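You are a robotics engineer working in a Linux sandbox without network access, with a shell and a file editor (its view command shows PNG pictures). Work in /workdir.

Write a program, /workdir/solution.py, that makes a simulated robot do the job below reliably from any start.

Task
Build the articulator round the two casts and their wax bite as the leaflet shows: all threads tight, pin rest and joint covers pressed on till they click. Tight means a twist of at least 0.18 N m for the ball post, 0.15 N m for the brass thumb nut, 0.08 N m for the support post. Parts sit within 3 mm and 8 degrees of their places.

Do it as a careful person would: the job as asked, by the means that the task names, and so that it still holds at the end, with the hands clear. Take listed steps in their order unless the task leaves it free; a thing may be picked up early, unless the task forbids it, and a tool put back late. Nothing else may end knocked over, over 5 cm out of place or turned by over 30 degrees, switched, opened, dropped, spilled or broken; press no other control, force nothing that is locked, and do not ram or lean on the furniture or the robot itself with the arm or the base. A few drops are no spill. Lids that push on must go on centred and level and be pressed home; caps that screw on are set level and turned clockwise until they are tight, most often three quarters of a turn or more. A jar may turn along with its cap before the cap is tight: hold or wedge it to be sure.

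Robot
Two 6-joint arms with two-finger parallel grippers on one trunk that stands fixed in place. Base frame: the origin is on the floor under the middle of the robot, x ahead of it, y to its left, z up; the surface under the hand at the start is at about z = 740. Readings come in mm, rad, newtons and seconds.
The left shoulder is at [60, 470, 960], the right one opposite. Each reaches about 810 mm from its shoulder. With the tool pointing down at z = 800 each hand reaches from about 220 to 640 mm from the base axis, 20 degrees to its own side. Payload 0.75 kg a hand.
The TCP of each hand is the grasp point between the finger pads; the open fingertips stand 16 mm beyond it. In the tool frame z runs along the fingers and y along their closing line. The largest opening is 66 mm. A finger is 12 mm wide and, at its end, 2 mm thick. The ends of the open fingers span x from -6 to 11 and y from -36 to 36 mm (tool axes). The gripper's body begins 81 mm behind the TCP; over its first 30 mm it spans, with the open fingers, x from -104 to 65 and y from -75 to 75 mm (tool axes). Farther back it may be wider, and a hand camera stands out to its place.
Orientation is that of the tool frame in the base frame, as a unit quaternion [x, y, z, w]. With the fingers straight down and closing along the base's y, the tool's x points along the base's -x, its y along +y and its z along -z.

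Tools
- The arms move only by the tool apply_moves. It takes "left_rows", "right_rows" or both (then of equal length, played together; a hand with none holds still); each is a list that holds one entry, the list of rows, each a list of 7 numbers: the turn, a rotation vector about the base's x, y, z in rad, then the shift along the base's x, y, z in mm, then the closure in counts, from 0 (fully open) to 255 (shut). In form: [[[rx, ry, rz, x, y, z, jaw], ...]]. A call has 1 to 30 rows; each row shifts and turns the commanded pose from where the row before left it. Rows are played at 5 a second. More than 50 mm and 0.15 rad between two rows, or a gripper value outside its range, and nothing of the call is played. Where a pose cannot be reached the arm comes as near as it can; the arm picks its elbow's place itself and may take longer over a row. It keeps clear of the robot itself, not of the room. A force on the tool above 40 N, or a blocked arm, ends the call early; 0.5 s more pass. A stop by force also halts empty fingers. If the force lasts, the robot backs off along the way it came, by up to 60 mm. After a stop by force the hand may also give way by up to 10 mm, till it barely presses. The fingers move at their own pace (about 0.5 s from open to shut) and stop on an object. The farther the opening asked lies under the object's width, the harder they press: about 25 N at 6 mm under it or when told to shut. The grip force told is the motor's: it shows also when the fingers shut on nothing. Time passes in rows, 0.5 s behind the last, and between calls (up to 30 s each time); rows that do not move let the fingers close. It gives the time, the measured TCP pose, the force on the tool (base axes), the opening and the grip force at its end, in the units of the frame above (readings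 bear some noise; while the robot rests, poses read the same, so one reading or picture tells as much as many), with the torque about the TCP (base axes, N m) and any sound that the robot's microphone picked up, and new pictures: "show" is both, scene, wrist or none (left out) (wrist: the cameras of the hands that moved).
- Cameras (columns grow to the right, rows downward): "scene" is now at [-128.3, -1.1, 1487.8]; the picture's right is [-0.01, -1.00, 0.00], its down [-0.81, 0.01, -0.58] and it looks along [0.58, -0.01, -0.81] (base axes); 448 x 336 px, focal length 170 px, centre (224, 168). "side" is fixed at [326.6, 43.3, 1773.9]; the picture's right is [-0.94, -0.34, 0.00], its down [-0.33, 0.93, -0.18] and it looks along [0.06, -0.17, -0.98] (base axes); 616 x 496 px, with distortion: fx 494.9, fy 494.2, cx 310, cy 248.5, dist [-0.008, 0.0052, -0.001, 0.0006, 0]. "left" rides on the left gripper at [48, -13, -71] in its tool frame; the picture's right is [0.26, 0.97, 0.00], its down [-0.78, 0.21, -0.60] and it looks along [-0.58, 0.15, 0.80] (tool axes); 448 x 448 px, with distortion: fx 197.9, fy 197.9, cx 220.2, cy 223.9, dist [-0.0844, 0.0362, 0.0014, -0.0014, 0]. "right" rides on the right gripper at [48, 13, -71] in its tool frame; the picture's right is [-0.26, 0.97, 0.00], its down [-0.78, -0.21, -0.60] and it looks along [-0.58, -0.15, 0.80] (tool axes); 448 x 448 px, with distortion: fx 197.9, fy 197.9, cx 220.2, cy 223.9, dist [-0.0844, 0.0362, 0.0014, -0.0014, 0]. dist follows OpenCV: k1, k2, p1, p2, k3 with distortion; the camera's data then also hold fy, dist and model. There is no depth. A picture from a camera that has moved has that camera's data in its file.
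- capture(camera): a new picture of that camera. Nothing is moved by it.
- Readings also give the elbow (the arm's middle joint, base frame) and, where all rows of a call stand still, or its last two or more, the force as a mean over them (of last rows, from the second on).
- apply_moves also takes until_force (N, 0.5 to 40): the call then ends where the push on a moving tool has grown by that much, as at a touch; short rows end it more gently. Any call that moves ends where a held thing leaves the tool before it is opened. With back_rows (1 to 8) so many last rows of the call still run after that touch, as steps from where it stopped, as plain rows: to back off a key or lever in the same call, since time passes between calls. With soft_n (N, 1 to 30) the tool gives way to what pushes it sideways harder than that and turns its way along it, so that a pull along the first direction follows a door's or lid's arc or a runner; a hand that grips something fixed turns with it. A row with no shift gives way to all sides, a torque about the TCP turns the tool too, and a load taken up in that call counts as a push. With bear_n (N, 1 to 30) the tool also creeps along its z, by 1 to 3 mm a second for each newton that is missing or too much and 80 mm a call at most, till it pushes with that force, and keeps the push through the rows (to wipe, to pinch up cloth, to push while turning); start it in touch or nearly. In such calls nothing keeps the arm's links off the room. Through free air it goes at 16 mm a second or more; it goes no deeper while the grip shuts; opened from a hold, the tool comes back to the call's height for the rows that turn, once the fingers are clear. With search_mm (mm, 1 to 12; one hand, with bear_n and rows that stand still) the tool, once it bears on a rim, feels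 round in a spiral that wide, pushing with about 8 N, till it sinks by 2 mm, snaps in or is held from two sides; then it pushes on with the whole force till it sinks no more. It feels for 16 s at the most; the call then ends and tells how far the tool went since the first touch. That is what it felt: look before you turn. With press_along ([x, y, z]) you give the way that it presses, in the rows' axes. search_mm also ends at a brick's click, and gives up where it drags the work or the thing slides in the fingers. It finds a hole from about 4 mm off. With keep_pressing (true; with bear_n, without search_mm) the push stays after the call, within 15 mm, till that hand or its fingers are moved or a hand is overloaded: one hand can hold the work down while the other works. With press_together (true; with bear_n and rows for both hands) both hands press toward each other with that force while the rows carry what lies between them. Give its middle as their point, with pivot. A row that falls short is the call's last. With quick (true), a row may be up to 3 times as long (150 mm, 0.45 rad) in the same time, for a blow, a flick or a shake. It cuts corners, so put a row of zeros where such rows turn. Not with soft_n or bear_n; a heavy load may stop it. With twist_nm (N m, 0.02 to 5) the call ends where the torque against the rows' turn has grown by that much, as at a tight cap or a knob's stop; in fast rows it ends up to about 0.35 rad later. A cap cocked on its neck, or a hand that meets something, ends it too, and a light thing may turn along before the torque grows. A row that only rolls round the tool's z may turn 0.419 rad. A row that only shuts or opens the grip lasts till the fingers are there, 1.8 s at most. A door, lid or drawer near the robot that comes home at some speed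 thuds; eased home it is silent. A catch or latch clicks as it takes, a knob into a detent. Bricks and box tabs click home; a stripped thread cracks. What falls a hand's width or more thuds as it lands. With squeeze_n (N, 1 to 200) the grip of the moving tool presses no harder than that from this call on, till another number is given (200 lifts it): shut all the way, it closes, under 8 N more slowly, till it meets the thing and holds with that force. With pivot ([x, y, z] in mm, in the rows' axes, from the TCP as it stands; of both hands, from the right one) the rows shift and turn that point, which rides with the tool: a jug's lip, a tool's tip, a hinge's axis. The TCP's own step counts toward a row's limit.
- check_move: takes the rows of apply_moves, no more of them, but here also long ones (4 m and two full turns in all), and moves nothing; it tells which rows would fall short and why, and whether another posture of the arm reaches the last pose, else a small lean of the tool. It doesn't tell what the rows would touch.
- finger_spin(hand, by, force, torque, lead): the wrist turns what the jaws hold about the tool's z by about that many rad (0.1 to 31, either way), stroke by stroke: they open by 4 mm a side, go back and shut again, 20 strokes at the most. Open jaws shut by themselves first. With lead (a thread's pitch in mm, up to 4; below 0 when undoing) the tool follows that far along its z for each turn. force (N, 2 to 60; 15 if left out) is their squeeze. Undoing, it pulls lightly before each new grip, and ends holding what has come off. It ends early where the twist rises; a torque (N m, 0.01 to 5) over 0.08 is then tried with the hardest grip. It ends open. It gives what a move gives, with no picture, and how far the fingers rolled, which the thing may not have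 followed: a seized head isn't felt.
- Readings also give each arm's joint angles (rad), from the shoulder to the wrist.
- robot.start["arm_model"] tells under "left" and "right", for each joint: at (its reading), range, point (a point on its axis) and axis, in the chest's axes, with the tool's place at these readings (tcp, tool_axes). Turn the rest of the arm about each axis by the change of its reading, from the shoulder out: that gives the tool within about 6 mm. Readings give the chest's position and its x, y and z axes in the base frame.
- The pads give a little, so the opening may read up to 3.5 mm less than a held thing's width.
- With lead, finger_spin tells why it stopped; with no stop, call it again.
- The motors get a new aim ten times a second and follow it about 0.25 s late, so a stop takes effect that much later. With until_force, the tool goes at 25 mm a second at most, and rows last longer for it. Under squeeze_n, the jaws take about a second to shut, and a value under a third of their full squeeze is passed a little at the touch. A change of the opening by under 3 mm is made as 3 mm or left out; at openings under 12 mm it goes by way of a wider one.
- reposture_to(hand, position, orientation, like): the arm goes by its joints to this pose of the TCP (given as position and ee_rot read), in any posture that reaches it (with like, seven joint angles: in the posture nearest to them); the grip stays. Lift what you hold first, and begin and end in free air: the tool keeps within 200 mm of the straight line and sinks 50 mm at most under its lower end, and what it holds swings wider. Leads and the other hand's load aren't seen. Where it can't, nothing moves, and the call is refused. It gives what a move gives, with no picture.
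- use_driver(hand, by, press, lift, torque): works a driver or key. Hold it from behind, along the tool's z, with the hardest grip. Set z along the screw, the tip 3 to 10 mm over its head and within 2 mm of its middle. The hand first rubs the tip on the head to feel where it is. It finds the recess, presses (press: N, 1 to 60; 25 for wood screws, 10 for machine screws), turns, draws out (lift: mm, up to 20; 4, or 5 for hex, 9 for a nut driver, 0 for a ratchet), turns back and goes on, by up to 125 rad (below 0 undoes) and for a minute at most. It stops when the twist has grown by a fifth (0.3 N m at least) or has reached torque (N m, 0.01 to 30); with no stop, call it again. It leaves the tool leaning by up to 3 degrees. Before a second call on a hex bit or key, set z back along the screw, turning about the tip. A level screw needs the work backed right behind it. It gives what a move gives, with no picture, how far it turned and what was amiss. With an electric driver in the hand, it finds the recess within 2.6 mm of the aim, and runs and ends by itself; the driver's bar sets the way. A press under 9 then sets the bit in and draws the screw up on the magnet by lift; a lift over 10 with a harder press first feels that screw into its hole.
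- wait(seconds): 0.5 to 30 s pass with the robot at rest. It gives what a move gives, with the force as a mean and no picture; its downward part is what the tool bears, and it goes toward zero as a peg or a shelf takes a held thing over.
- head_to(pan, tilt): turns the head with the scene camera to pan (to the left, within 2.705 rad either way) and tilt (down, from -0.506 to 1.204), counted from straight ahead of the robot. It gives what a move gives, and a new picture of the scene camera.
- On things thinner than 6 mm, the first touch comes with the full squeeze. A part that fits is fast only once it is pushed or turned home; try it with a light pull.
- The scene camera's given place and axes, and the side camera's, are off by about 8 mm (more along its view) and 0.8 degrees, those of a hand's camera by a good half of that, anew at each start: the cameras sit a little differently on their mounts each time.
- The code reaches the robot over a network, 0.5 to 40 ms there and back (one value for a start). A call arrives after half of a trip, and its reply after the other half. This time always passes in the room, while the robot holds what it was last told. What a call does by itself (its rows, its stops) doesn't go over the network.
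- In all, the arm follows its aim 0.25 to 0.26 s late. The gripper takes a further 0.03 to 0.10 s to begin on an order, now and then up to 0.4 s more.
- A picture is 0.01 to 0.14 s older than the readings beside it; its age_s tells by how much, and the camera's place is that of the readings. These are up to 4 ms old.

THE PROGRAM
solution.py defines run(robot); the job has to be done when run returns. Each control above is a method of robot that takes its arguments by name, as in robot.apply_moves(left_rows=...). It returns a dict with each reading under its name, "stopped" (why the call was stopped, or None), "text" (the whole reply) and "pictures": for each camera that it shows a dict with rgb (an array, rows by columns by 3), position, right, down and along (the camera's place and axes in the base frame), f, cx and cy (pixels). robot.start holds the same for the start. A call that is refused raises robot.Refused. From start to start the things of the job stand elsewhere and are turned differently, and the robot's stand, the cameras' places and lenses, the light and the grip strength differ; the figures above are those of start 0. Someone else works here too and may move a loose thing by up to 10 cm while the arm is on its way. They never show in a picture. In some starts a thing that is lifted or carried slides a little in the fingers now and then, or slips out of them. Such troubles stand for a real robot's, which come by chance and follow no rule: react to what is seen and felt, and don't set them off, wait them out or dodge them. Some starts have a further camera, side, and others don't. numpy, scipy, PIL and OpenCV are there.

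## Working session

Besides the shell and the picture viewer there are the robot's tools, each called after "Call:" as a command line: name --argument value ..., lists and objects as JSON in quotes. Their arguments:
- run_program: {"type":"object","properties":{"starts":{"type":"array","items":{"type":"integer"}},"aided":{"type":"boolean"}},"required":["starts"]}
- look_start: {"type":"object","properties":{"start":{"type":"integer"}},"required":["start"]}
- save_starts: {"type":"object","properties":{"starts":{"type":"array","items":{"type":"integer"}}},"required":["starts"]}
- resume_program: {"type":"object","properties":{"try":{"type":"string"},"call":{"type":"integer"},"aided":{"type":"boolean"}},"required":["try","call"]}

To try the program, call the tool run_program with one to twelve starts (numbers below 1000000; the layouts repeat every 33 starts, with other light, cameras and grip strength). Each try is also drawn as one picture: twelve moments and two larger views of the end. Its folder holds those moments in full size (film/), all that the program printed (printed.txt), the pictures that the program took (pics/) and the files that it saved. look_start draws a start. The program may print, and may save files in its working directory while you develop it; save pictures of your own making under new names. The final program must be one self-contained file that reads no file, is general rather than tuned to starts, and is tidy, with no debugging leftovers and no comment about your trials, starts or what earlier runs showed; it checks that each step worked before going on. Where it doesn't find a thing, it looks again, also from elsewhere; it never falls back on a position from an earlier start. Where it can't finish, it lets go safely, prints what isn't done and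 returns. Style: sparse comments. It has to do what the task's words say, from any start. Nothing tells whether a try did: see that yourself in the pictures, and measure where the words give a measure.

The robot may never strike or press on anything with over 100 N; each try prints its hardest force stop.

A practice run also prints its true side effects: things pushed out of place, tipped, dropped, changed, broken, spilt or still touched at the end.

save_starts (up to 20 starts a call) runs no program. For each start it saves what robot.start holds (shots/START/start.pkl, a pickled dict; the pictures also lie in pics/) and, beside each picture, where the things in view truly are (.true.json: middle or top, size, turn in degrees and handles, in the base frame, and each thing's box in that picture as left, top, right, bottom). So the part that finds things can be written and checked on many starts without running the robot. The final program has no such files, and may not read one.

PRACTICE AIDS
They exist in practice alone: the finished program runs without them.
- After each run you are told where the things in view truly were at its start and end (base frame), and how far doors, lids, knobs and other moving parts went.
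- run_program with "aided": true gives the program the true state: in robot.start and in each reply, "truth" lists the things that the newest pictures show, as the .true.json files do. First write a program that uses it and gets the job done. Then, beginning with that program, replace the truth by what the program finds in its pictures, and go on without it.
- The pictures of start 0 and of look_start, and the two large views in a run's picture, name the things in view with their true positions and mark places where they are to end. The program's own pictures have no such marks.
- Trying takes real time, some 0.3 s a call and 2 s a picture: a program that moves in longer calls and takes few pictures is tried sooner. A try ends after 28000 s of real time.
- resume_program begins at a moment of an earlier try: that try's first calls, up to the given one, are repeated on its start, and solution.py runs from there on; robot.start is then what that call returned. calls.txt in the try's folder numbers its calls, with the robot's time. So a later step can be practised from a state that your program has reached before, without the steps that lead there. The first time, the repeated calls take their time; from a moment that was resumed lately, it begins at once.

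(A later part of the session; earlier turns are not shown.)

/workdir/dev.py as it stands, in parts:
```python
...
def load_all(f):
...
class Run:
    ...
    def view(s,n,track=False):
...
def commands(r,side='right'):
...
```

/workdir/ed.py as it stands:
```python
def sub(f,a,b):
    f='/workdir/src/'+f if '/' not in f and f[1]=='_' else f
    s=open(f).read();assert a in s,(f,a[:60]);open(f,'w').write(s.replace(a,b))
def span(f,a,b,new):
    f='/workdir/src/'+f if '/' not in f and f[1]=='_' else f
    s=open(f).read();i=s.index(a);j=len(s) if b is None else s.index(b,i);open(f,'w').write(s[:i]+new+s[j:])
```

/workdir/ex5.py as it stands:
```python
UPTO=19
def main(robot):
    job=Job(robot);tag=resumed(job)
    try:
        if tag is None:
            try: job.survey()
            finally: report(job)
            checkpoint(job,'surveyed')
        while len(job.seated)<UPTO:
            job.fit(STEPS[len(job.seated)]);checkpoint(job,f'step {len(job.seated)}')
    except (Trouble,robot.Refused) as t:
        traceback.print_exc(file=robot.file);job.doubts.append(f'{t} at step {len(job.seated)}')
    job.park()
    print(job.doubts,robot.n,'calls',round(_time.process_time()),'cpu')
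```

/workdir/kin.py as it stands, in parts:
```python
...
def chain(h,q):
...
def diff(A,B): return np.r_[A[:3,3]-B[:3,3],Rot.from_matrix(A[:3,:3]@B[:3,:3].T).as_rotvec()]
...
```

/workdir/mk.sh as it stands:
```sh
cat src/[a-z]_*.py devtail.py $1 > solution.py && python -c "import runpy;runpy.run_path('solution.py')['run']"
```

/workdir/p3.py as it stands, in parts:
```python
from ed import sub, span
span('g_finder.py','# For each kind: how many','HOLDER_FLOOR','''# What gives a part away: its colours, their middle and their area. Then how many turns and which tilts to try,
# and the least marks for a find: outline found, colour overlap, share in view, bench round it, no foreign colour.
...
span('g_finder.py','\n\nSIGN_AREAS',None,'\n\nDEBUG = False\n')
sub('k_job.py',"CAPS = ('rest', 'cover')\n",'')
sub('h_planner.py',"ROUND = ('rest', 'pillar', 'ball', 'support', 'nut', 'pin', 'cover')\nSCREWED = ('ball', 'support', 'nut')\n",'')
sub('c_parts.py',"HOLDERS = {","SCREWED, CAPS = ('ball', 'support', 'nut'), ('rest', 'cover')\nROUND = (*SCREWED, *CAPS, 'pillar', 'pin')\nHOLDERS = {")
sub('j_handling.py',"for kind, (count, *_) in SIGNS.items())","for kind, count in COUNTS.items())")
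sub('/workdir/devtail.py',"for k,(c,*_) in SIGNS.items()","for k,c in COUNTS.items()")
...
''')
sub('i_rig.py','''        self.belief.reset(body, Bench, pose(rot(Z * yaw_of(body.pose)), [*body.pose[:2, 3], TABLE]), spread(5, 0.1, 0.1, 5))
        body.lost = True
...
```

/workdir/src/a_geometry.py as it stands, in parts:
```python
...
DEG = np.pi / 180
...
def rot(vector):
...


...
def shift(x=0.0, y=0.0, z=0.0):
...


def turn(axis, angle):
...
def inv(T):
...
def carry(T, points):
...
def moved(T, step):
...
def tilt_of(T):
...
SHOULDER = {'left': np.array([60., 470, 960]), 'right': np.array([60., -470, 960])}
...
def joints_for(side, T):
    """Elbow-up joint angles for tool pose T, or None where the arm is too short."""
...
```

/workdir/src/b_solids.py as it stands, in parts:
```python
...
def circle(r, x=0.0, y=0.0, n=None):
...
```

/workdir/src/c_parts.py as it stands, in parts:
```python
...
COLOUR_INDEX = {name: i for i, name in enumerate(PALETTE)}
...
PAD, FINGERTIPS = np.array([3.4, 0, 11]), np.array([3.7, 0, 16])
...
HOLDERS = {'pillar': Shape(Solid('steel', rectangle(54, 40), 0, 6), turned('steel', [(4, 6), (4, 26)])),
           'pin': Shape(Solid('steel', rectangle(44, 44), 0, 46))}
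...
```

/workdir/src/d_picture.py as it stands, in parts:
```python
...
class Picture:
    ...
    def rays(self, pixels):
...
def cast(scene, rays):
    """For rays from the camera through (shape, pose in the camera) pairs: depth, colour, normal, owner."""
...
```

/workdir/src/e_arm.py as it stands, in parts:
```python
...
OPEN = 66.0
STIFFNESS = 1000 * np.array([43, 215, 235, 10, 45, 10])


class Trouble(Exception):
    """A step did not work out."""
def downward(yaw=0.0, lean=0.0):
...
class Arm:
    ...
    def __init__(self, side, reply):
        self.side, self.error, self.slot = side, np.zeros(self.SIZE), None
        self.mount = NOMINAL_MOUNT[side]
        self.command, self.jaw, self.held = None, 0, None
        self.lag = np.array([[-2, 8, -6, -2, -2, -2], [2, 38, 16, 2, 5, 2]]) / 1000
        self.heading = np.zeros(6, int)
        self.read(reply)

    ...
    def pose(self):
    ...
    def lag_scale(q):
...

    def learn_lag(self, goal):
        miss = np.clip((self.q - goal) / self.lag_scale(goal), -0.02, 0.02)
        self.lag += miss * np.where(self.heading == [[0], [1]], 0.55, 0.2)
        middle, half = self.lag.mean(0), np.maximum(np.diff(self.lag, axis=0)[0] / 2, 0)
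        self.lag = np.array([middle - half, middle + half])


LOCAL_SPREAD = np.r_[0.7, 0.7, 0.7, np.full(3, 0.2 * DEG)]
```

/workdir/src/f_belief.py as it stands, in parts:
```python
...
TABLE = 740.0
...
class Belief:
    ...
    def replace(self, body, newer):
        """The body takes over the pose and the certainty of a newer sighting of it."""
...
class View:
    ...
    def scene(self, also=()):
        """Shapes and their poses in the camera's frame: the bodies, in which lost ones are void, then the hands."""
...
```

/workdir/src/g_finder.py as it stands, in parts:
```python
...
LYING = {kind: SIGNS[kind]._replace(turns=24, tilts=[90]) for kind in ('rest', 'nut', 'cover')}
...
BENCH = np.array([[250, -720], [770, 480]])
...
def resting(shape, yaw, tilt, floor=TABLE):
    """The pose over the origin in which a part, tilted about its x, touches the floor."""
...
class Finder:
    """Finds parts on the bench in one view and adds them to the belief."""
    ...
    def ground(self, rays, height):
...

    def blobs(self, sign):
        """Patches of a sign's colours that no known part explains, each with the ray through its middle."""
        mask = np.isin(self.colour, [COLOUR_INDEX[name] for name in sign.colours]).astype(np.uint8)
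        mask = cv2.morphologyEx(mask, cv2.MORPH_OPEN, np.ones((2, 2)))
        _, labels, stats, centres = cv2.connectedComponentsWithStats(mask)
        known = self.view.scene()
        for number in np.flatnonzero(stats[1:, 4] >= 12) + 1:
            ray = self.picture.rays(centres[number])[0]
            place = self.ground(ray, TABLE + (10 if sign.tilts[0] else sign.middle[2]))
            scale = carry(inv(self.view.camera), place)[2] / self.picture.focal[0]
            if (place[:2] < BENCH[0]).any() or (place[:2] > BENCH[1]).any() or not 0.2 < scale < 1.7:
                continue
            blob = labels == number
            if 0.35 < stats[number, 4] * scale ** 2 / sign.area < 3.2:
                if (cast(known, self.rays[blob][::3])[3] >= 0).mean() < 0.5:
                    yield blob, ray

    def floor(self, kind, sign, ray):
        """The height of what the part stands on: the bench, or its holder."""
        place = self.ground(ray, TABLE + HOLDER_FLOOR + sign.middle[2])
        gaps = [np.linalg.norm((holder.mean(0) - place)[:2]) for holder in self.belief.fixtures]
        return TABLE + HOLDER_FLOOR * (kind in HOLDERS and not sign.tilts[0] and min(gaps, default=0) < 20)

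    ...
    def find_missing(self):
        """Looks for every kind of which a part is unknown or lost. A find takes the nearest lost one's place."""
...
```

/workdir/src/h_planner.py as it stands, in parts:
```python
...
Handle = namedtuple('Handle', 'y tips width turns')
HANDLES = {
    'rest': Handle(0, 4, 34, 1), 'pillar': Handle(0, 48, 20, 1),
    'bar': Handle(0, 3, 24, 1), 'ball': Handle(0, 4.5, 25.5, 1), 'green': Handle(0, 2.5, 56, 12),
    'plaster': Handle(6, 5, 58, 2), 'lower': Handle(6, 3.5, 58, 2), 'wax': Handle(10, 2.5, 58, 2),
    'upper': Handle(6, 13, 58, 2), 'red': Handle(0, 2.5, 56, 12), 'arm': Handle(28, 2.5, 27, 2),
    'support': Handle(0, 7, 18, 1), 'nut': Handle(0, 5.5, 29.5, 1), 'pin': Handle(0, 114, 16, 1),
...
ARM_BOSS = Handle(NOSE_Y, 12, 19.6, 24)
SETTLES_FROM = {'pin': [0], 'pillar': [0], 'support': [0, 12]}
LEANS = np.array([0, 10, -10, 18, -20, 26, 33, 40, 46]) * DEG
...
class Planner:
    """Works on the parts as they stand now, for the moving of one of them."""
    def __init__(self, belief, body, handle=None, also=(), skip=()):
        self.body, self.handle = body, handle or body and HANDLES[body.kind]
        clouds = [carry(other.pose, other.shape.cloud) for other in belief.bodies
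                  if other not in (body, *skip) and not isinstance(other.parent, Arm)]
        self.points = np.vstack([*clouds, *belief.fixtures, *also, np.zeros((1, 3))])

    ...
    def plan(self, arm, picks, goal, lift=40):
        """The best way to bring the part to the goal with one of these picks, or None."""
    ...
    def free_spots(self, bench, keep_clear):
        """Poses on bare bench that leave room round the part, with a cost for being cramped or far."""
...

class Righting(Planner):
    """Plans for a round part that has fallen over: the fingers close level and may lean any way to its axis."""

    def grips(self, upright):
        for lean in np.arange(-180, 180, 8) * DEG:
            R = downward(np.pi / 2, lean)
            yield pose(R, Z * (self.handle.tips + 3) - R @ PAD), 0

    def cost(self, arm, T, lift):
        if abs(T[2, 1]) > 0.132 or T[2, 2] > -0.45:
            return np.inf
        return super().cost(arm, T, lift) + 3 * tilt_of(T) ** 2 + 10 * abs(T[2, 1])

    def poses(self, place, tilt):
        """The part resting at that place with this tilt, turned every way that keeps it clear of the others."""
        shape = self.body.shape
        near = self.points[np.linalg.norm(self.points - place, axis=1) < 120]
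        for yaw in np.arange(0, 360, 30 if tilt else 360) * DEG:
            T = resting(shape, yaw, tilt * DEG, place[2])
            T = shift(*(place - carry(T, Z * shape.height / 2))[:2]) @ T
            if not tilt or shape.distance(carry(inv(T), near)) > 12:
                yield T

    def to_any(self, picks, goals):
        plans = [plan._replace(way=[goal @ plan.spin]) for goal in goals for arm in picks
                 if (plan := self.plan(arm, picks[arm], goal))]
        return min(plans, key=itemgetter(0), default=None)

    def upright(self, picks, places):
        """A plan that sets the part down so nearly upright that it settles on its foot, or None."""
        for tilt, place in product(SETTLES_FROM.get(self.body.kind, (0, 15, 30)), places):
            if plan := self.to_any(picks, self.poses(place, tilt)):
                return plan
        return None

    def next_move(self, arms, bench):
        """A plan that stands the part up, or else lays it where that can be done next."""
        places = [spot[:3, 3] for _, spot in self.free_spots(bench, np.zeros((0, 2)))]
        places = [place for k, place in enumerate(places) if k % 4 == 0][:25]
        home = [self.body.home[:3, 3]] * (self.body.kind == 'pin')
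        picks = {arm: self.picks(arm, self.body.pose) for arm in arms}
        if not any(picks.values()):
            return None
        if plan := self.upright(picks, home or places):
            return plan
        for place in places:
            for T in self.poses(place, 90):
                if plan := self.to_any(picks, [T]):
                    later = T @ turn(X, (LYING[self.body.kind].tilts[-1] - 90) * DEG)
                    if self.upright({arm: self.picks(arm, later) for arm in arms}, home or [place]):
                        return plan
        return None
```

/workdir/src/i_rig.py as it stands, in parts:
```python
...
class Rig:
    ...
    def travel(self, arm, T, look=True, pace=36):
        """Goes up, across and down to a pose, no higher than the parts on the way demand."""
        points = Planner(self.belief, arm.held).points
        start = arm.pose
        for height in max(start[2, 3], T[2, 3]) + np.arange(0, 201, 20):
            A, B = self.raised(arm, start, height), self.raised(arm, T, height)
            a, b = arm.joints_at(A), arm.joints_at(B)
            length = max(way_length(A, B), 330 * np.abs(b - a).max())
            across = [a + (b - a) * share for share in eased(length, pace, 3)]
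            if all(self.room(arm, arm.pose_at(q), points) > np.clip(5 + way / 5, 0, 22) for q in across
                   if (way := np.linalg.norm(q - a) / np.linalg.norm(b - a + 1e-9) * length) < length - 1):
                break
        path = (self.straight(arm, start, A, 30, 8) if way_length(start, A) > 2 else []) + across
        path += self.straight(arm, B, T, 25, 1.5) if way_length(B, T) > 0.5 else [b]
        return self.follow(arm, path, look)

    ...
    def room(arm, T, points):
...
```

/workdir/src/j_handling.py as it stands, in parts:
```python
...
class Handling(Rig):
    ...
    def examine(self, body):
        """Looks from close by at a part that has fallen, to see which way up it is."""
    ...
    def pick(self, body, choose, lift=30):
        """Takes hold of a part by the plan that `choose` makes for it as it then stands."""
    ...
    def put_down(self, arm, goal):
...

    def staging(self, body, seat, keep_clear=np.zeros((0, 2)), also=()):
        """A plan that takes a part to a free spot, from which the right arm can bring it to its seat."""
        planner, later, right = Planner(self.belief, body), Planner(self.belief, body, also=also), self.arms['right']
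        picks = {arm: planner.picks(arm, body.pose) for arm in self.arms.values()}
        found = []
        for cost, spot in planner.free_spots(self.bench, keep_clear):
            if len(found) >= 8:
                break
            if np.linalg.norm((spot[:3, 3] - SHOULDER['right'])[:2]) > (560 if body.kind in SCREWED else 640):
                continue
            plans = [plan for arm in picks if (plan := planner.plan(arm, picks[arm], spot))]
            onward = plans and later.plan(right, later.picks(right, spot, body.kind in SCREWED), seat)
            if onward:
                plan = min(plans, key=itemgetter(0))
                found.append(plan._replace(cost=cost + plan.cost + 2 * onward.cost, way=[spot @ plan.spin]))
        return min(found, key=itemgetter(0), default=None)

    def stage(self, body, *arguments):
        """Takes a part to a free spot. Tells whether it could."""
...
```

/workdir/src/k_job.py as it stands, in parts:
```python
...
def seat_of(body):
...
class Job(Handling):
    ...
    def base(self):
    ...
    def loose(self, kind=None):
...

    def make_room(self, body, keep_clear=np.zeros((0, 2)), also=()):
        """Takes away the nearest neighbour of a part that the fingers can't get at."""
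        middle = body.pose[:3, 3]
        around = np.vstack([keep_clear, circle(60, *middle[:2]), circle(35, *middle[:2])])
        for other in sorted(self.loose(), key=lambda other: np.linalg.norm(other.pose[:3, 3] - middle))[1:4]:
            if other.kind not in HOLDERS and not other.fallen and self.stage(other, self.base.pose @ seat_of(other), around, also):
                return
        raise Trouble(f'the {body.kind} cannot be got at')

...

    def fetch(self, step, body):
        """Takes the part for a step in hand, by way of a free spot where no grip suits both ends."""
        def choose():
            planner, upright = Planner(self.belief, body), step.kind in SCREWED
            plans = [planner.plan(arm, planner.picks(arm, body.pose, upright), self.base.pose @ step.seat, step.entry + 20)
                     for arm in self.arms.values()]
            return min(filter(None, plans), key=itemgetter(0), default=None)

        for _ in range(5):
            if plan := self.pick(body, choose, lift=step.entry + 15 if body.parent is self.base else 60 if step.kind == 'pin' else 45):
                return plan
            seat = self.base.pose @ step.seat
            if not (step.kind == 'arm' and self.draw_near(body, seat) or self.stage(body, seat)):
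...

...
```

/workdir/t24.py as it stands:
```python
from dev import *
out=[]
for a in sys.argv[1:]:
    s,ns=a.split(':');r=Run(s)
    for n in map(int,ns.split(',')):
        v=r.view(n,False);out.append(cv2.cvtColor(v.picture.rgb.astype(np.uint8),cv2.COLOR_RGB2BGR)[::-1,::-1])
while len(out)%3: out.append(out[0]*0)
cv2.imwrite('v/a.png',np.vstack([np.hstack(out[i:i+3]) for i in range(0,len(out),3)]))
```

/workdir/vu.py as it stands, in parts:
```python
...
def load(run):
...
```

```bash
cd /workdir && cat t15.py; python - <<'E'
from dev import *
r=Run('026_start2');C=commands(r)
np.set_printoptions(precision=3)
for n in range(110,130):
    if n in C and C[n][0] is not None:
        st=[l for l in r.L if l[0]==n]
        print(n,C[n][1],((C[n][1]-C[n][0])*1000).round(),len(r.log[n][1].get('right_rows',[[]])[0]),(st[-1][2]['arms'][1]['lag']*1000).round().astype(int).tolist() if st else '')
E
```

```text
from dev import *
import sys
r=Run(sys.argv[1]);a,b=int(sys.argv[2]),int(sys.argv[3]);last=None
for n in range(a,b):
    nm,kw,o=r.log[n-r.off]
    if 'time' not in o: print(n,nm);continue
    rows=kw.get('right_rows',[[]])[0]
    print(n,nm[:7],len(rows),np.round(np.sum(rows,0)[:6],2) if rows else '',round(o['time'],1),np.round(o['right_position'],1),np.round(o['right_ft_force']),np.round(o['right_joint angles'],2),o['right_gripper_width'],o.get('heard',''),o['stopped'] or '')
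110 [ 0.78   0.955  0.904 -0.017  1.12   0.149] [   2.   50. -100.    5.  107.   -1.] 16 [[-3, 34, -70, 8, 54, -13], [0, 73, -30, 29, 103, 8]]
111 [0.768 0.958 0.946 0.009 1.063 0.113] [  3.  82. -93.  -2. 108.   3.] 9 [[-2, 36, -81, 2, 55, -14], [1, 76, -34, 27, 105, 5]]
112 [0.768 0.994 0.971 0.01  1.022 0.133] [  1.  48. -90.   4. 113.  -2.] 11 [[-2, 41, -86, 3, 57, -7], [1, 79, -36, 28, 110, 7]]
113 [ 0.774  0.983  0.988 -0.03   0.998  0.119] [ -1.  85. -82.   2.  99.   1.] 7 [[-1, 42, -84, -1, 55, -8], [1, 80, -35, 17, 104, 4]]
114 [ 0.774  0.983  0.989 -0.005  1.05   0.128] [ -1.  88. -82.   1.  98.  -5.] 7 [[-1, 43, -83, 0, 66, -7], [2, 82, -34, 17, 108, 4]]
115 [ 0.774  0.983  0.982 -0.02   1.01   0.121] [ -1.  90. -90.   5. 114.   1.] 9 [[-1, 44, -87, -2, 67, -8], [2, 85, -36, 11, 112, 2]]
116 [0.774 0.977 0.991 0.    0.994 0.122] [ -0.  89. -88.   4. 103.  -9.] 7 [[0, 44, -87, 2, 65, -8], [2, 85, -36, 12, 107, 2]]
117 [0.774 0.933 0.901 0.004 1.121 0.126] [  -1.  109. -112.    5.  114.   -3.] 8 [[-1, 48, -91, 3, 76, -6], [2, 96, -47, 13, 111, 3]]
118 [ 0.773  0.918  0.961 -0.012  1.087  0.121] [   3.   56. -112.    2.  121.    4.] 10 [[0, 51, -102, 1, 78, -5], [2, 97, -51, 7, 116, 3]]
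119 [ 0.773  0.933  1.    -0.013  1.032  0.122] [  2.  43. -91.  -7. 110.   3.] 9 [[0, 46, -96, -3, 77, -5], [2, 96, -49, 5, 113, 3]]
120 [ 0.772  0.975  0.957 -0.001  0.992  0.117] [  2.  46. -84.   1. 104.  -2.] 10 [[0, 45, -100, -1, 75, -7], [2, 95, -60, 6, 108, 0]]
121 [ 0.772  0.978  1.001 -0.01   1.029  0.128] [  0.  47. -91.   4. 103.  -2.] 10 [[-1, 45, -95, -1, 86, -4], [1, 95, -58, 5, 112, 1]]
122 [ 0.772  0.977  0.968 -0.004  0.994  0.119] [  0.  47. -82.   1. 108.  -1.] 8 [[-1, 45, -99, 0, 86, -4], [1, 95, -69, 5, 110, 0]]
123 [ 0.773  0.978  1.004 -0.004  1.008  0.122] [  0.  49. -88.   2.  96.  -4.] 9 [[-1, 46, -93, 1, 91, -4], [0, 96, -67, 5, 112, 0]]
124 [ 0.772  0.978  0.971 -0.009  1.001  0.124] [ -1.  49. -88.   4. 113.  -3.] 8 [[-1, 47, -97, 1, 91, -4], [0, 96, -78, 5, 113, 0]]
125 [ 0.775  0.917  0.936 -0.012  1.095  0.129] [  3. 101. -95.   1. 106.   3.] 8 [[-1, 47, -101, 0, 99, 0], [1, 97, -87, 2, 116, 2]]
126 [ 0.773  0.909  0.991 -0.003  1.065  0.125] [  2.  47. -90.   2. 104.   5.] 10 [[-1, 46, -95, 1, 97, 1], [2, 96, -85, 3, 109, 4]]
127 [ 0.773  0.937  0.997 -0.001  1.031  0.123] [  2.  42. -88.   5. 104.   5.] 9 [[-1, 43, -91, 3, 96, 1], [2, 95, -84, 4, 106, 4]]
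128 [ 0.773  0.978  0.99  -0.004  1.002  0.115] [  2.  46. -87.   5. 111.  -2.] 10 [[0, 44, -92, 4, 97, 0], [2, 95, -86, 4, 109, 1]]
129 [ 0.773  0.978  0.991 -0.007  0.996  0.116] [  2.  47. -87.   2. 105.  -1.] 4 [[0, 44, -92, 4, 97, 0], [2, 95, -86, 4, 109, 1]]
```

```bash
cd /workdir && cat > t26.py <<'E'
from dev import *
np.set_printoptions(precision=2)
for d in sorted(glob.glob(f'runs/{sys.argv[1]}*')):
    L=load_all(d+'/looks.pkl');out=[]
    for a in (0,1):
        lag=np.array([l[2]['arms'][a]['lag'] for l in L if l[2]])*1000;ns=[l[0] for l in L if l[2]]
        m=lag.mean(1)-[0,23,5,0,1.5,0];bad=np.abs(m).max(1)>25
        out.append(f"{np.abs(m).max(0).round().astype(int)} first {ns[bad.argmax()] if bad.any() else None} n {bad.sum()}")
    print(d[5:],*out)
E
python t26.py 024; python t26.py 026; python - <<'E'
from dev import *
r=Run('026_start2');C=commands(r)
np.set_printoptions(precision=3)
for n in range(100,111):
    if n in C and C[n][0] is not None:
        print(n,r.log[n][0],C[n][1],((C[n][1]-C[n][0])*1000).round(),len(r.log[n][1].get('right_rows',[[]])[0]),r.log[n][2]['text'].split('\n')[0][:100])
E
```

```text
026_start0 [2 4 4 2 2 5] first None n 0 [ 4 12 36 11 20 13] first 72 n 57
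026_start1 [3 7 3 4 2 4] first None n 0 [ 4 16 16  6  9  7] first None n 0
026_start2 [ 3  6 10  6  9  7] first None n 0 [ 14  51  99  52 106  41] first 91 n 53
026_start3 [3 8 9 6 7 5] first None n 0 [12 15 17  8 14 14] first None n 0
026_start5 [1 3 3 1 2 2] first None n 0 [ 5  9 33 10 28 10] first 237 n 14
026_start6 [ 1  7  7  9  5 12] first None n 0 [ 6 22  7  9  9  9] first None n 0
100 apply_moves [ 0.792  0.771  1.415 -0.011  0.947  0.133] [  0.  71. -65.   1.  89.  -0.] 4 time: 339.4
101 apply_moves [ 0.792  0.701  1.363 -0.015  1.082  0.118] [  2.  81. -59.   3.  83.   2.] 10 time: 342.2
102 apply_moves [ 0.814  0.515  1.737 -0.095  0.552  0.199] [ -1.  58. -56.  29.  93. -29.] 14 time: 345.8
103 apply_moves [ 0.814  0.515  1.738 -0.101  0.55   0.206] [  0.  57. -55.  23.  91. -22.] 4 time: 347.3
104 apply_moves [ 0.814  0.515  1.738 -0.101  0.55   0.206] [  0.  57. -55.  23.  91. -22.] 4 time: 348.6
105 apply_moves [ 0.814  0.438  1.699 -0.071  0.684  0.169] [ -2.  62. -38.  14.  80. -15.] 8 time: 350.8
106 apply_moves [0.744 0.425 1.346 0.025 1.362 0.749] [ -8.  34. -42.  29.  62. -19.] 19 time: 355.2
107 apply_moves [ 0.765  0.433  1.33  -0.143  1.348  1.666] [-21.   6.  -8.  54.  13. -32.] 16 time: 360.4
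108 apply_moves [ 0.786  0.682  1.449 -0.024  0.592  0.005] [  4.  19. -55.  -7.  98.  11.] 30 time: 368.6
109 apply_moves [ 0.787  0.684  1.447 -0.026  0.594  0.007] [  5.  21. -57.  -9. 101.  12.] 3 time: 369.7
110 apply_moves [ 0.78   0.955  0.904 -0.017  1.12   0.149] [   2.   50. -100.    5.  107.   -1.] 16 time: 376.6Traceback (most recent call last):
  File "/workdir/t26.py", line 4, in <module>
    L=load_all(d+'/looks.pkl');out=[]
  File "/workdir/dev.py", line 40, in load_all
    with open(f,'rb') as h:
         ~~~~^^^^^^^^
FileNotFoundError: [Errno 2] No such file or directory: 'runs/024_start0/looks.pkl'
```

```bash
cd /workdir && cat > t27.py <<'E'
from dev import *
np.set_printoptions(precision=2)
for a in sys.argv[1:]:
    s,lo,hi=a.split(':');r=Run(s);C=commands(r)
    for n in range(int(lo),int(hi)):
        if n in C and C[n][0] is not None and n-1 in C and C[n-1][0] is not None:
            T=chain('right',C[n-1][0])[0];Q=[]
            for row in r.log[n][1].get('right_rows',[[]])[0]: T=moved(T,np.r_[row[3:6],row[:3]]);Q.append(joints_for('right',T))
            bad=sum(q is None for q in Q);Q=np.array([q for q in Q if q is not None])
            if len(Q): print(n,((C[n][1]-C[n][0])*1000).round(),len(Q),bad,Q.min(0),Q.max(0),[k for k in r.log[n][2] if k not in r.log[0][2]])
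E
python t27.py 026_start2:84:93 026_start0:66:74 026_start5:230:238
```

```text
84 [  3.   3.  16. -18.   9.  17.] 6 0 [ 0.28  0.86  1.32  0.23  0.35 -0.34] [ 0.28  0.87  1.34  0.23  0.36 -0.34] ['left_mean force', 'right_mean force', "right joints allow a turn about the tool's z of"]
85 [  2.   5.   8. -11.   9.  15.] 4 0 [ 0.28  0.87  1.32  0.23  0.35 -0.34] [ 0.28  0.87  1.32  0.23  0.35 -0.34] ['left_mean force', 'right_mean force', "right joints allow a turn about the tool's z of"]
86 [  3.  52.   7. -14.   5.  17.] 10 0 [ 0.28  0.74  1.31  0.19  0.37 -0.33] [ 0.28  0.82  1.33  0.22  0.44 -0.3 ] ['left_mean force', 'right_mean force', "right joints allow a turn about the tool's z of"]
87 [   7.    2.  -39. -475.  -64.  480.] 14 0 [ 0.27  0.7   1.37  0.22  0.09 -2.53] [ 0.28  0.75  1.61  2.41  0.39 -0.33] ['left_mean force', 'right_mean force', "right joints allow a turn about the tool's z of"]
88 [   7.    2.  -40. -532.  -64.  534.] 4 0 [ 0.27  0.75  1.61  2.41  0.17 -2.53] [ 0.27  0.75  1.61  2.41  0.17 -2.53] ['left_mean force', 'right_mean force', "right joints allow a turn about the tool's z of"]
89 [   7.    2.  -40. -532.  -64.  534.] 4 0 [ 0.27  0.75  1.61  2.41  0.17 -2.53] [ 0.27  0.75  1.61  2.41  0.17 -2.53] ['left_mean force', 'right_mean force', "right joints allow a turn about the tool's z of"]
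90 [   5.   54.  -43. -570.   44.  575.] 8 0 [ 0.27  0.62  1.58  1.13  0.09 -1.88] [ 0.27  0.69  1.58  1.76  0.12 -1.25] ['left_mean force', 'right_mean force', "right joints allow a turn about the tool's z of"]
91 [-19.  61. -30.  50.  38. -37.] 29 0 [ 0.27  0.4   1.31 -0.14  0.19 -0.61] [0.35 0.59 1.53 0.5  1.31 1.23] ['left_mean force', 'right_mean force', "right joints allow a turn about the tool's z of"]
92 [  5.  10. -49. -40.  99.  42.] 28 0 [ 0.3   0.41  1.31 -0.06  0.2  -0.04] [0.34 0.66 1.57 0.03 1.3  1.1 ] ['left_mean force', 'right_mean force', "right joints allow a turn about the tool's z of"]
66 [-5. -7. 12. -1.  1. -5.] 4 0 [-0.23  0.87  1.39  0.88  0.9  -1.86] [-0.23  0.87  1.39  0.88  0.9  -1.86] ['left_mean force', 'right_mean force', "right joints allow a turn about the tool's z of"]
67 [ -3.  38.  20.   8.  -9. -13.] 8 0 [-0.23  0.73  1.39  0.83  0.92 -1.84] [-0.23  0.81  1.4   0.87  0.96 -1.77] ['left_mean force', 'right_mean force', "right joints allow a turn about the tool's z of"]
68 [-5. -3. 15.  7. -4. -3.] 30 0 [-0.23  0.57  1.38 -0.04  0.88 -1.74] [-0.01  0.7   1.41  0.81  1.02  0.05] ["right joints allow a turn about the tool's z of"]
69 [-5. -3. 15.  7. -4. -3.] 2 0 [-0.01  0.64  1.41 -0.04  0.88  0.05] [-0.01  0.64  1.41 -0.04  0.88  0.05] ['left_mean force', 'right_mean force', "right joints allow a turn about the tool's z of"]
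70 [ -0.  -7.  28.  -9. -13.   8.] 17 0 [ 0.02  0.67  1.   -0.15  0.76  0.08] [ 0.2   0.92  1.35 -0.05  0.87  0.28] ['left_mean force', 'right_mean force', "right joints allow a turn about the tool's z of"]
71 [  3.  -6.  38.  -6. -11.   6.] 9 0 [ 0.2   0.93  1.02 -0.15  0.72  0.28] [ 0.21  0.96  1.02 -0.15  0.74  0.29] ['left_mean force', 'right_mean force', "right joints allow a turn about the tool's z of"]
72 [ 1. -5. 38. -3. -7.  1.] 9 0 [ 0.2   0.97  1.01 -0.16  0.69  0.29] [ 0.2   0.99  1.02 -0.15  0.72  0.29] ['left_mean force', 'right_mean force', "right joints allow a turn about the tool's z of"]
73 [ 1.  2. 26.  0. -8.  1.] 6 0 [ 0.2   0.99  1.01 -0.16  0.69  0.29] [ 0.2   0.99  1.01 -0.16  0.69  0.29] ['left_mean force', 'right_mean force', "right joints allow a turn about the tool's z of"]
230 [ -3.  -2.  23.   3. -13.  -7.] 5 0 [ 0.09  0.82  1.31  0.03  0.8  -0.28] [ 0.09  0.82  1.31  0.04  0.8  -0.28] ['left_mean force', 'right_mean force', "right joints allow a turn about the tool's z of"]
231 [ -3.  -1.  22.  -3. -14.   1.] 4 0 [ 0.09  0.82  1.31  0.03  0.8  -0.28] [ 0.09  0.82  1.31  0.03  0.8  -0.28] ['left_mean force', 'right_mean force', "right joints allow a turn about the tool's z of"]
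232 [ -3.  43.  30.   1. -14.   1.] 9 0 [ 0.09  0.72  1.31  0.03  0.81 -0.27] [ 0.09  0.77  1.31  0.03  0.86 -0.27] ['left_mean force', 'right_mean force', "right joints allow a turn about the tool's z of"]
233 [ -5.  -5.  25.  -5. -14.   3.] 10 0 [ 0.09  0.72  1.3   0.01  0.83 -0.25] [ 0.09  0.8   1.31  0.02  0.86 -0.23] ['left_mean force', 'right_mean force', "right joints allow a turn about the tool's z of"]
234 [ -6.  -4.  31.  -6. -16.   4.] 8 0 [ 0.09  0.8   1.3   0.01  0.81 -0.25] [ 0.09  0.82  1.31  0.02  0.83 -0.24] ['left_mean force', 'right_mean force', "right joints allow a turn about the tool's z of"]
235 [ -6.  -9.  30.  -3. -16.  -2.] 6 0 [ 0.09  0.82  1.3   0.02  0.8  -0.25] [ 0.09  0.83  1.3   0.02  0.81 -0.24] ['left_mean force', 'right_mean force', "right joints allow a turn about the tool's z of"]
236 [ -8.  -9.  28.  -9. -15.   2.] 4 0 [ 0.09  0.83  1.3   0.02  0.8  -0.24] [ 0.09  0.83  1.3   0.02  0.8  -0.24] ['left_mean force', 'right_mean force', "right joints allow a turn about the tool's z of"]
237 [ -5.  41.  38.   2. -23.  -2.] 8 0 [ 0.09  0.7   1.29  0.01  0.82 -0.24] [ 0.09  0.77  1.3   0.02  0.89 -0.23] ['left_mean force', 'right_mean force', "right joints allow a turn about the tool's z of"]
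```

```bash
cd /workdir && python - <<'E'
from dev import *
for s,lo,hi in (('026_start0',1,72),):
  r=Run(s);C=commands(r);out=''
  for n in range(lo,hi):
    if n in C and C[n][0] is not None and ('right_rows' in r.log[n][1] or r.log[n][1].get('hand')=='right'):
        out+=f"{n}{'R' if r.log[n][0]=='reposture_to' else ''} {((C[n][1]-C[n][0])*1000).round().astype(int)[[1,2,4]]} q{C[n][1][2]:.1f},{C[n][1][4]:.1f}; "
  print(out.replace('[ ','[').replace('  ',' '))
E
```

```text
3R [16 5 2] q1.6,1.6; 4 [3 -3 6] q2.1,1.2; 5 [8 7 1] q1.4,1.4; 6 [17 -2 8] q1.6,0.8; 7 [8 6 2] q1.4,1.1; 8 [4 0 3] q1.4,1.4; 9 [28 -4 8] q2.0,1.3; 14R [15 4 1] q2.0,1.3; 15 [2 5 0] q1.7,0.9; 16 [5 9 8] q1.7,0.9; 17 [4 2 6] q1.7,0.8; 18 [4 2 6] q1.7,0.8; 19 [38 16 -6] q1.7,0.9; 20 [39 -3 9] q2.0,0.5; 21 [39 -4 8] q2.0,0.5; 22 [39 -4 8] q2.0,0.5; 23 [38 11 0] q1.9,0.6; 24 [4 14 -2] q1.3,1.4; 25 [4 14 -3] q1.3,1.4; 26 [1 7 -3] q1.6,1.0; 27 [1 7 -3] q1.6,1.0; 28 [2 7 5] q1.3,0.8; 29 [2 10 1] q1.3,0.7; 30 [2 18 0] q1.3,0.7; 31 [4 17 -4] q1.3,0.7; 32 [42 10 -5] q1.3,0.7; 33 [44 8 -3] q1.3,0.7; 34 [44 22 -6] q1.3,0.8; 35 [43 5 8] q1.6,0.2; 36 [42 5 8] q1.6,0.2; 37 [42 5 8] q1.6,0.2; 38 [41 19 -4] q1.6,0.3; 39 [35 8 -6] q1.6,0.8; 40 [2 7 3] q1.5,0.3; 41 [5 9 -2] q0.9,1.0; 42 [1 18 -6] q0.9,0.9; 43 [-2 26 -11] q0.9,0.9; 44 [4 17 -5] q0.9,0.9; 45 [4 17 -4] q0.9,0.9; 46 [39 28 -13] q0.9,1.0; 47 [41 14 -4] q1.2,1.2; 48 [-1 13 0] q1.2,1.2; 49 [-7 15 -1] q1.2,1.1; 50 [-7 15 -1] q1.2,1.1; 51 [40 25 -9] q1.2,1.2; 52 [38 10 2] q1.4,0.9; 53 [0 22 4] q1.0,1.4; 54 [-4 30 -10] q1.0,1.4; 55 [-7 35 -10] q1.0,1.4; 56 [43 10 1] q1.0,1.3; 57 [39 18 -4] q1.0,1.3; 58 [-5 29 -5] q1.0,1.3; 59 [-6 35 -19] q1.0,1.3; 60 [-2 28 -8] q1.0,1.3; 61 [42 15 -8] q1.0,1.4; 62 [43 8 2] q1.4,1.0; 63 [-5 31 -2] q1.4,0.9; 64 [0 25 -1] q1.4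,0.9; 65 [-7 11 2] q1.4,0.9; 66 [-7 12 1] q1.4,0.9; 67 [38 20 -9] q1.4,1.0; 68 [-3 15 -4] q1.4,0.9; 69 [-3 15 -4] q1.4,0.9; 70 [-7 28 -13] q1.1,0.7; 71 [-6 38 -11] q1.1,0.7; 
```

```bash
cd /workdir && python - <<'E'
from ed import sub,span
sub('e_arm.py',"""        self.lag = np.array([[-2, 8, -6, -2, -2, -2], [2, 38, 16, 2, 5, 2]]) / 1000
        self.heading = np.zeros(6, int)
""","""        self.lag, self.heading = USUAL_LAG, np.zeros(6, int)
""")
sub('e_arm.py',"""STIFFNESS = 1000 * np.array([43, 215, 235, 10, 45, 10])
""","""STIFFNESS = 1000 * np.array([43, 215, 235, 10, 45, 10])
USUAL_LAG = np.array([[-2, 8, -6, -2, -2, -2], [2, 38, 16, 2, 5, 2]]) / 1000
LOCAL_SPREAD = np.r_[0.7, 0.7, 0.7, np.full(3, 0.2 * DEG)]
""")
span('e_arm.py',"    def learn_lag",None,'''    def learn_lag(self, goal):
        """Learns from a miss. An unlikely lag means that the commanded pose is no longer the one believed."""
        miss = np.clip((self.q - goal) / self.lag_scale(goal), -0.02, 0.02)
        lag = self.lag + miss * np.where(self.heading == [[0], [1]], 0.55, 0.2)
        middle, half = lag.mean(0), np.maximum(np.diff(lag, axis=0)[0] / 2, 0)
        self.lag = np.array([middle - half, middle + half])
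        if np.abs(middle - USUAL_LAG.mean(0)).max() > 0.024:
            self.lag, self.command = USUAL_LAG, None
''')
sub('i_rig.py',"""        points = Planner(self.belief, arm.held).points
        start = arm.pose
""","""        points = Planner(self.belief, arm.held).points
        start, arm.command = arm.pose, None
""")
span('h_planner.py',"class Righting(Planner):",None,'''class Righting(Planner):
    """Plans for a round part that has fallen over: the fingers close level and may lean any way to its axis."""

    def grips(self, upright):
        if self.handle is not HANDLES[self.body.kind]:
            yield pose(rot(X * np.pi / 2), Z * self.handle.width / 2) @ pose(p=-PAD), 0
            return
        for lean in np.arange(-180, 180, 8) * DEG:
            R = downward(np.pi / 2, lean)
            yield pose(R, Z * (self.handle.tips + 3) - R @ PAD), 0

    def cost(self, arm, T, lift):
        if abs(T[2, 1]) > 0.132 or T[2, 2] > -0.45:
            return np.inf
        return super().cost(arm, T, lift) + 3 * tilt_of(T) ** 2 + 10 * abs(T[2, 1])

    def poses(self, place, tilt):
        """The part resting at that place with this tilt, turned every way that keeps it clear of the others."""
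        shape = self.body.shape
        near = self.points[np.linalg.norm(self.points - place, axis=1) < 120]
        for yaw in np.arange(0, 360, 30 if tilt % 180 else 360) * DEG:
            T = resting(shape, yaw, tilt * DEG, place[2])
            T = shift(*(place - carry(T, Z * shape.height / 2))[:2]) @ T
            if not tilt or shape.distance(carry(inv(T), near)) > 12:
                yield T

    def to_any(self, picks, goals):
        plans = [plan._replace(way=[goal @ plan.spin]) for goal in goals for arm in picks
                 if (plan := self.plan(arm, picks[arm], goal))]
        return min(plans, key=itemgetter(0), default=None)

    def first_of(self, picks, tilts, places):
        plans = (self.to_any(picks, self.poses(place, tilt)) for tilt, place in product(tilts, places))
        return next(filter(None, plans), None) if any(picks.values()) else None

    def roomy_places(self, bench):
        """Places spread over the bench, those with most room and at the right arm's easiest reach first."""
        tree = cKDTree(self.points[:, :2])
        places = [spot[:3, 3] for _, spot in self.free_spots(cv2.erode(np.uint8(bench), np.ones((9, 9))) > 0, NOWHERE)]
        places.sort(key=lambda place: abs(np.linalg.norm((place - SHOULDER['right'])[:2]) - 420) / 5
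                    - min(tree.query(place[:2])[0], 70))
        chosen = []
        for place in places:
            if all(np.linalg.norm(place - other) > 50 for other in chosen):
                chosen.append(place)
        return chosen[:24]

    def next_move(self, arms, bench):
        """A plan that stands the part up, or lays it where that can be done next, or just where there is more room."""
        body, places = self.body, self.roomy_places(bench)
        home, tilts = [body.home[:3, 3]] * (body.kind == 'pin'), SETTLES_FROM.get(body.kind, (0, 15, 30))
        picks = {arm: self.picks(arm, body.pose) for arm in arms}
        if plan := self.first_of(picks, tilts, home or places):
            return plan
        sidewise = Righting(self.belief, body)
        for place in places if any(picks.values()) else ():
            for T in self.poses(place, 90):
                if plan := self.to_any(picks, [T]):
                    later = T @ turn(X, (LYING[body.kind].tilts[-1] - 90) * DEG)
                    if sidewise.first_of({arm: sidewise.picks(arm, later) for arm in arms}, tilts, home or [place]):
                        return plan
        better = [place for place in places[:8] if np.linalg.norm(place - body.pose[:3, 3]) > 60]
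        return self.first_of(picks, [round(np.arccos(body.pose[2, 2]) / DEG)], better)
''')
sub('h_planner.py',"self.body, self.handle = body, handle or body and HANDLES[body.kind]","self.belief, self.body, self.handle = belief, body, handle or body and HANDLES[body.kind]")
sub('h_planner.py',"SETTLES_FROM = {","NOWHERE = np.zeros((0, 2))\nSETTLES_FROM = {")
sub('j_handling.py',"keep_clear=np.zeros((0, 2))","keep_clear=NOWHERE")
span('k_job.py',"    def make_room(","    def fetch(",'''    def make_room(self, body, keep_clear=NOWHERE, also=()):
        """Takes away the nearest neighbour of a part that the fingers can't get at."""
        def distance(other):
            return np.linalg.norm((other.pose - body.pose)[:2, 3])

        for other in sorted(self.loose(), key=distance)[1:4]:
            around = np.vstack([keep_clear, *(circle(r, *body.pose[:2, 3]) for r in np.arange(35, distance(other) + 45, 20))])
            if other.kind not in HOLDERS and not other.fallen and distance(other) < 160:
                if self.stage(other, self.base.pose @ seat_of(other), around, also):
                    return
        raise Trouble(f'the {body.kind} cannot be got at')

    def stand_up(self, body):
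        """Turns a part that has fallen upright again."""
        def choose():
            ends = [Handle(0, 0, body.shape.height, 1)] * int(body.shape.height < 45)
            plans = (Righting(self.belief, body, handle).next_move(self.belief.arms, self.bench) for handle in [None, *ends])
            return next(filter(None, plans), None)

        for _ in range(8):
            self.examine(body)
            if body.pose[2, 2] > 0.97:
                body.fallen = False
                return
            if plan := self.pick(body, choose, lift=45):
                self.put_down(plan.arm, plan.way[-1])
            else:
                self.make_room(body)
        raise Trouble(f'the {body.kind} could not be stood up again')

''')
E
cat > t25.py <<'E'
from dev import *
for a in sys.argv[1:]:
    s,n=a.split(':');r=Run(s);v=r.view(int(n),True);j=v.job
    j.bench=pickle.load(open(sorted(glob.glob(r.d+'/ck_*'))[0],'rb'))[1]['bench']
    for b in j.belief.bodies:
        if b.fallen and b.pose[2,2]<.9:
          for h in (None,Handle(0,0,b.shape.height,1)):
            t0=time.time();R=Righting(j.belief,b,h)
            print(a,b.kind,b.pose[:3,3],b.pose[:3,2],'picks',[[round(tilt_of(b.pose@sp@g)/DEG) for c,g,sp in R.picks(arm,b.pose)] for arm in j.belief.arms],end=' ')
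            p=R.next_move(j.belief.arms,j.bench)
            print(p and (p.arm.side,p.handle.width,p.way[0][:3,3],p.way[0][:3,2]),round(time.time()-t0))
E
python t25.py 026_start3:243 026_start0:123 026_start1:123 026_start5:94
```

```text
026_start3:243 ball [ 416.75 -125.8   757.19] [ 0.9   0.15 -0.4 ] picks [[], []] None 1
026_start3:243 ball [ 416.75 -125.8   757.19] [ 0.9   0.15 -0.4 ] picks [[], []] None 0
026_start3:243 cover [ 666.5  -390.63  753.13] [ 1.    0.02 -0.07] picks [[], [22, 30]] ('right', 25.5, array([ 430.  , -591.5 ,  752.84]), array([ 0., -1.,  0.])) 2
026_start3:243 cover [ 666.5  -390.63  753.13] [ 1.    0.02 -0.07] picks [[], []] None 0
026_start0:123 cover [ 710.93 -292.57  753.54] [ 0.89 -0.44 -0.06] picks [[], []] None 0
026_start0:123 cover [ 710.93 -292.57  753.54] [ 0.89 -0.44 -0.06] picks [[], []] None 0
026_start1:123 cover [ 723.92 -307.49  757.02] [ 0.  0. -1.] picks [[], [40, 40]] ('right', 25.5, array([ 410., -600.,  757.]), array([ 0., -0., -1.])) 2
026_start1:123 cover [ 723.92 -307.49  757.02] [ 0.  0. -1.] picks [[], []] None 0
026_start5:94 cover [ 742.27 -325.11  757.02] [-0. -0. -1.] picks [[], [32, 40, 40]] ('right', 25.5, array([ 410., -600.,  757.]), array([ 0., -0., -1.])) 2
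026_start5:94 cover [ 742.27 -325.11  757.02] [-0. -0. -1.] picks [[], []] None 0
```

```bash
cd /workdir && python - <<'E'
from ed import sub,span
sub('h_planner.py',"for T in self.poses(place, 90):","for T in self.poses(place, 90 if body.pose[2, 2] > -0.9 else 110):")
sub('h_planner.py',"""        if abs(T[2, 1]) > 0.132 or T[2, 2] > -0.45:
""","""        lower_tip = carry(T, FINGERTIPS)[2] - abs(T[2, 1]) * (self.handle.width / 2 + 10)
        if abs(T[2, 1]) > (0.3 if lower_tip > TABLE + 2 else 0.132) or T[2, 2] > -0.45:
""")
E
python t25.py 026_start0:123 026_start1:123; python t24.py 026_start6:84,89,90,91,92,93
```

```text
026_start0:123 cover [ 710.93 -292.57  753.54] [ 0.89 -0.44 -0.06] picks [[], []] None 1
026_start0:123 cover [ 710.93 -292.57  753.54] [ 0.89 -0.44 -0.06] picks [[], []] None 0
026_start1:123 cover [ 723.92 -307.49  757.02] [ 0.  0. -1.] picks [[], [40, 40]] ('right', 25.5, array([ 410.  , -592.01,  757.88]), array([ 0.  , -0.94, -0.34])) 2
026_start1:123 cover [ 723.92 -307.49  757.02] [ 0.  0. -1.] picks [[], []] None 0
```

View /workdir/v/a.png

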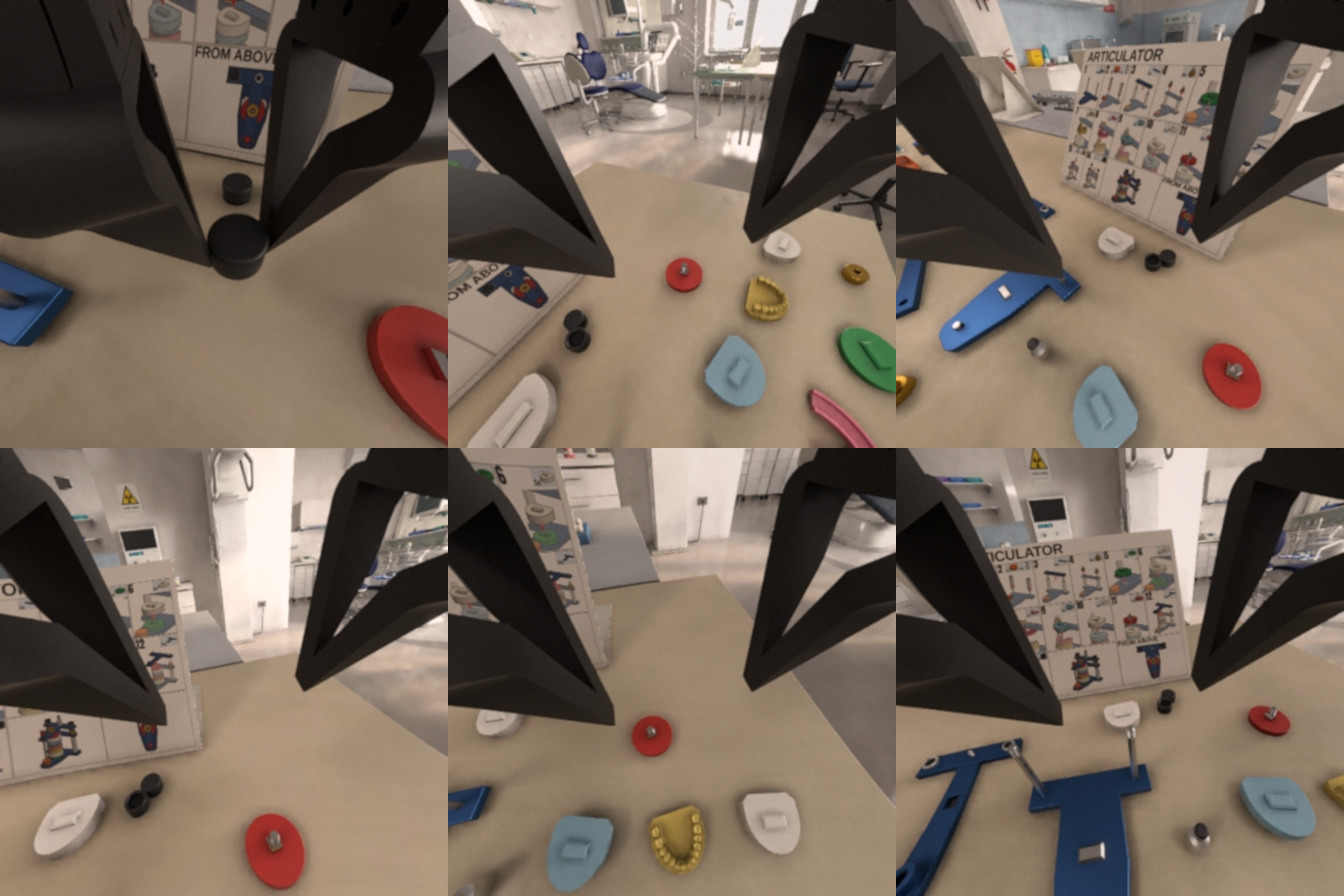

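```bash
cd /workdir && python - <<'E'
from ed import sub,span
span('g_finder.py',"    def blobs(self, sign):","    def floor(self",'''    def size_ratio(self, sign, ray, pixels):
        """How large a patch along this ray is against the sign's area; zero off the bench."""
        place = self.ground(ray, TABLE + (10 if sign.tilts[0] else sign.middle[2]))
        scale = carry(inv(self.view.camera), place)[2] / self.picture.focal[0]
        on_bench = (place[:2] > BENCH[0]).all() and (place[:2] < BENCH[1]).all() and 0.2 < scale < 1.7
        return on_bench * pixels * scale ** 2 / sign.area

    def blobs(self, sign):
        """Patches of a sign's colours that no known part explains, each with the ray through its middle."""
        mask = np.isin(self.colour, [COLOUR_INDEX[name] for name in sign.colours]).astype(np.uint8)
        mask = cv2.morphologyEx(mask, cv2.MORPH_OPEN, np.ones((2, 2)))
        _, labels, stats, centres = cv2.connectedComponentsWithStats(mask)
        known = self.view.scene()
        for number in np.flatnonzero(stats[1:, 4] >= 12) + 1:
            if not 0.35 < self.size_ratio(sign, self.picture.rays(centres[number])[0], stats[number, 4]) < 12:
                continue
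            blob = labels == number
            blob[labels == number] = cast(known, self.rays[blob])[3] < 0
            if blob.sum() > 0.15 * stats[number, 4]:
                ray = self.picture.rays(np.argwhere(blob).mean(0)[::-1])[0]
                if (0.35 if blob.sum() > 0.5 * stats[number, 4] else 0.6) < self.size_ratio(sign, ray, blob.sum()) < 3.2:
                    yield blob, ray

''')
E
python t23.py 026_start6 cover 89,90,91,93 | cut -c1-200; python - <<'E'
from dev import *
r=Run('026_start6')
for n in (89,90,91,93):
    v=r.view(n,True);t=time.time();Finder(v).find_missing();print(n,round(time.time()-t,1),[(b.pose[:3,3].round(),b.pose[2,2].round(1),b.lost) for b in v.belief.bodies if b.kind=='cover'])
E
sh mk.sh ex5.py
```

```text
start6 89 1s 
start6 90 0s 
start6 91 1s 
start6 93 0s 
89 0.8 [(array([ 651., -283.,  757.]), np.float64(-1.0), False), (array([ 671., -298.,  740.]), np.float64(1.0), np.False_)]
90 0.5 [(array([ 651., -284.,  757.]), np.float64(-1.0), False), (array([ 671., -298.,  740.]), np.float64(1.0), np.False_)]
91 0.7 [(array([ 651., -283.,  757.]), np.float64(-1.0), False), (array([ 671., -298.,  740.]), np.float64(1.0), np.False_)]
93 0.3 [(array([ 596., -310.,  740.]), np.float64(1.0), np.True_), (array([ 671., -299.,  740.]), np.float64(1.0), np.False_)]
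```

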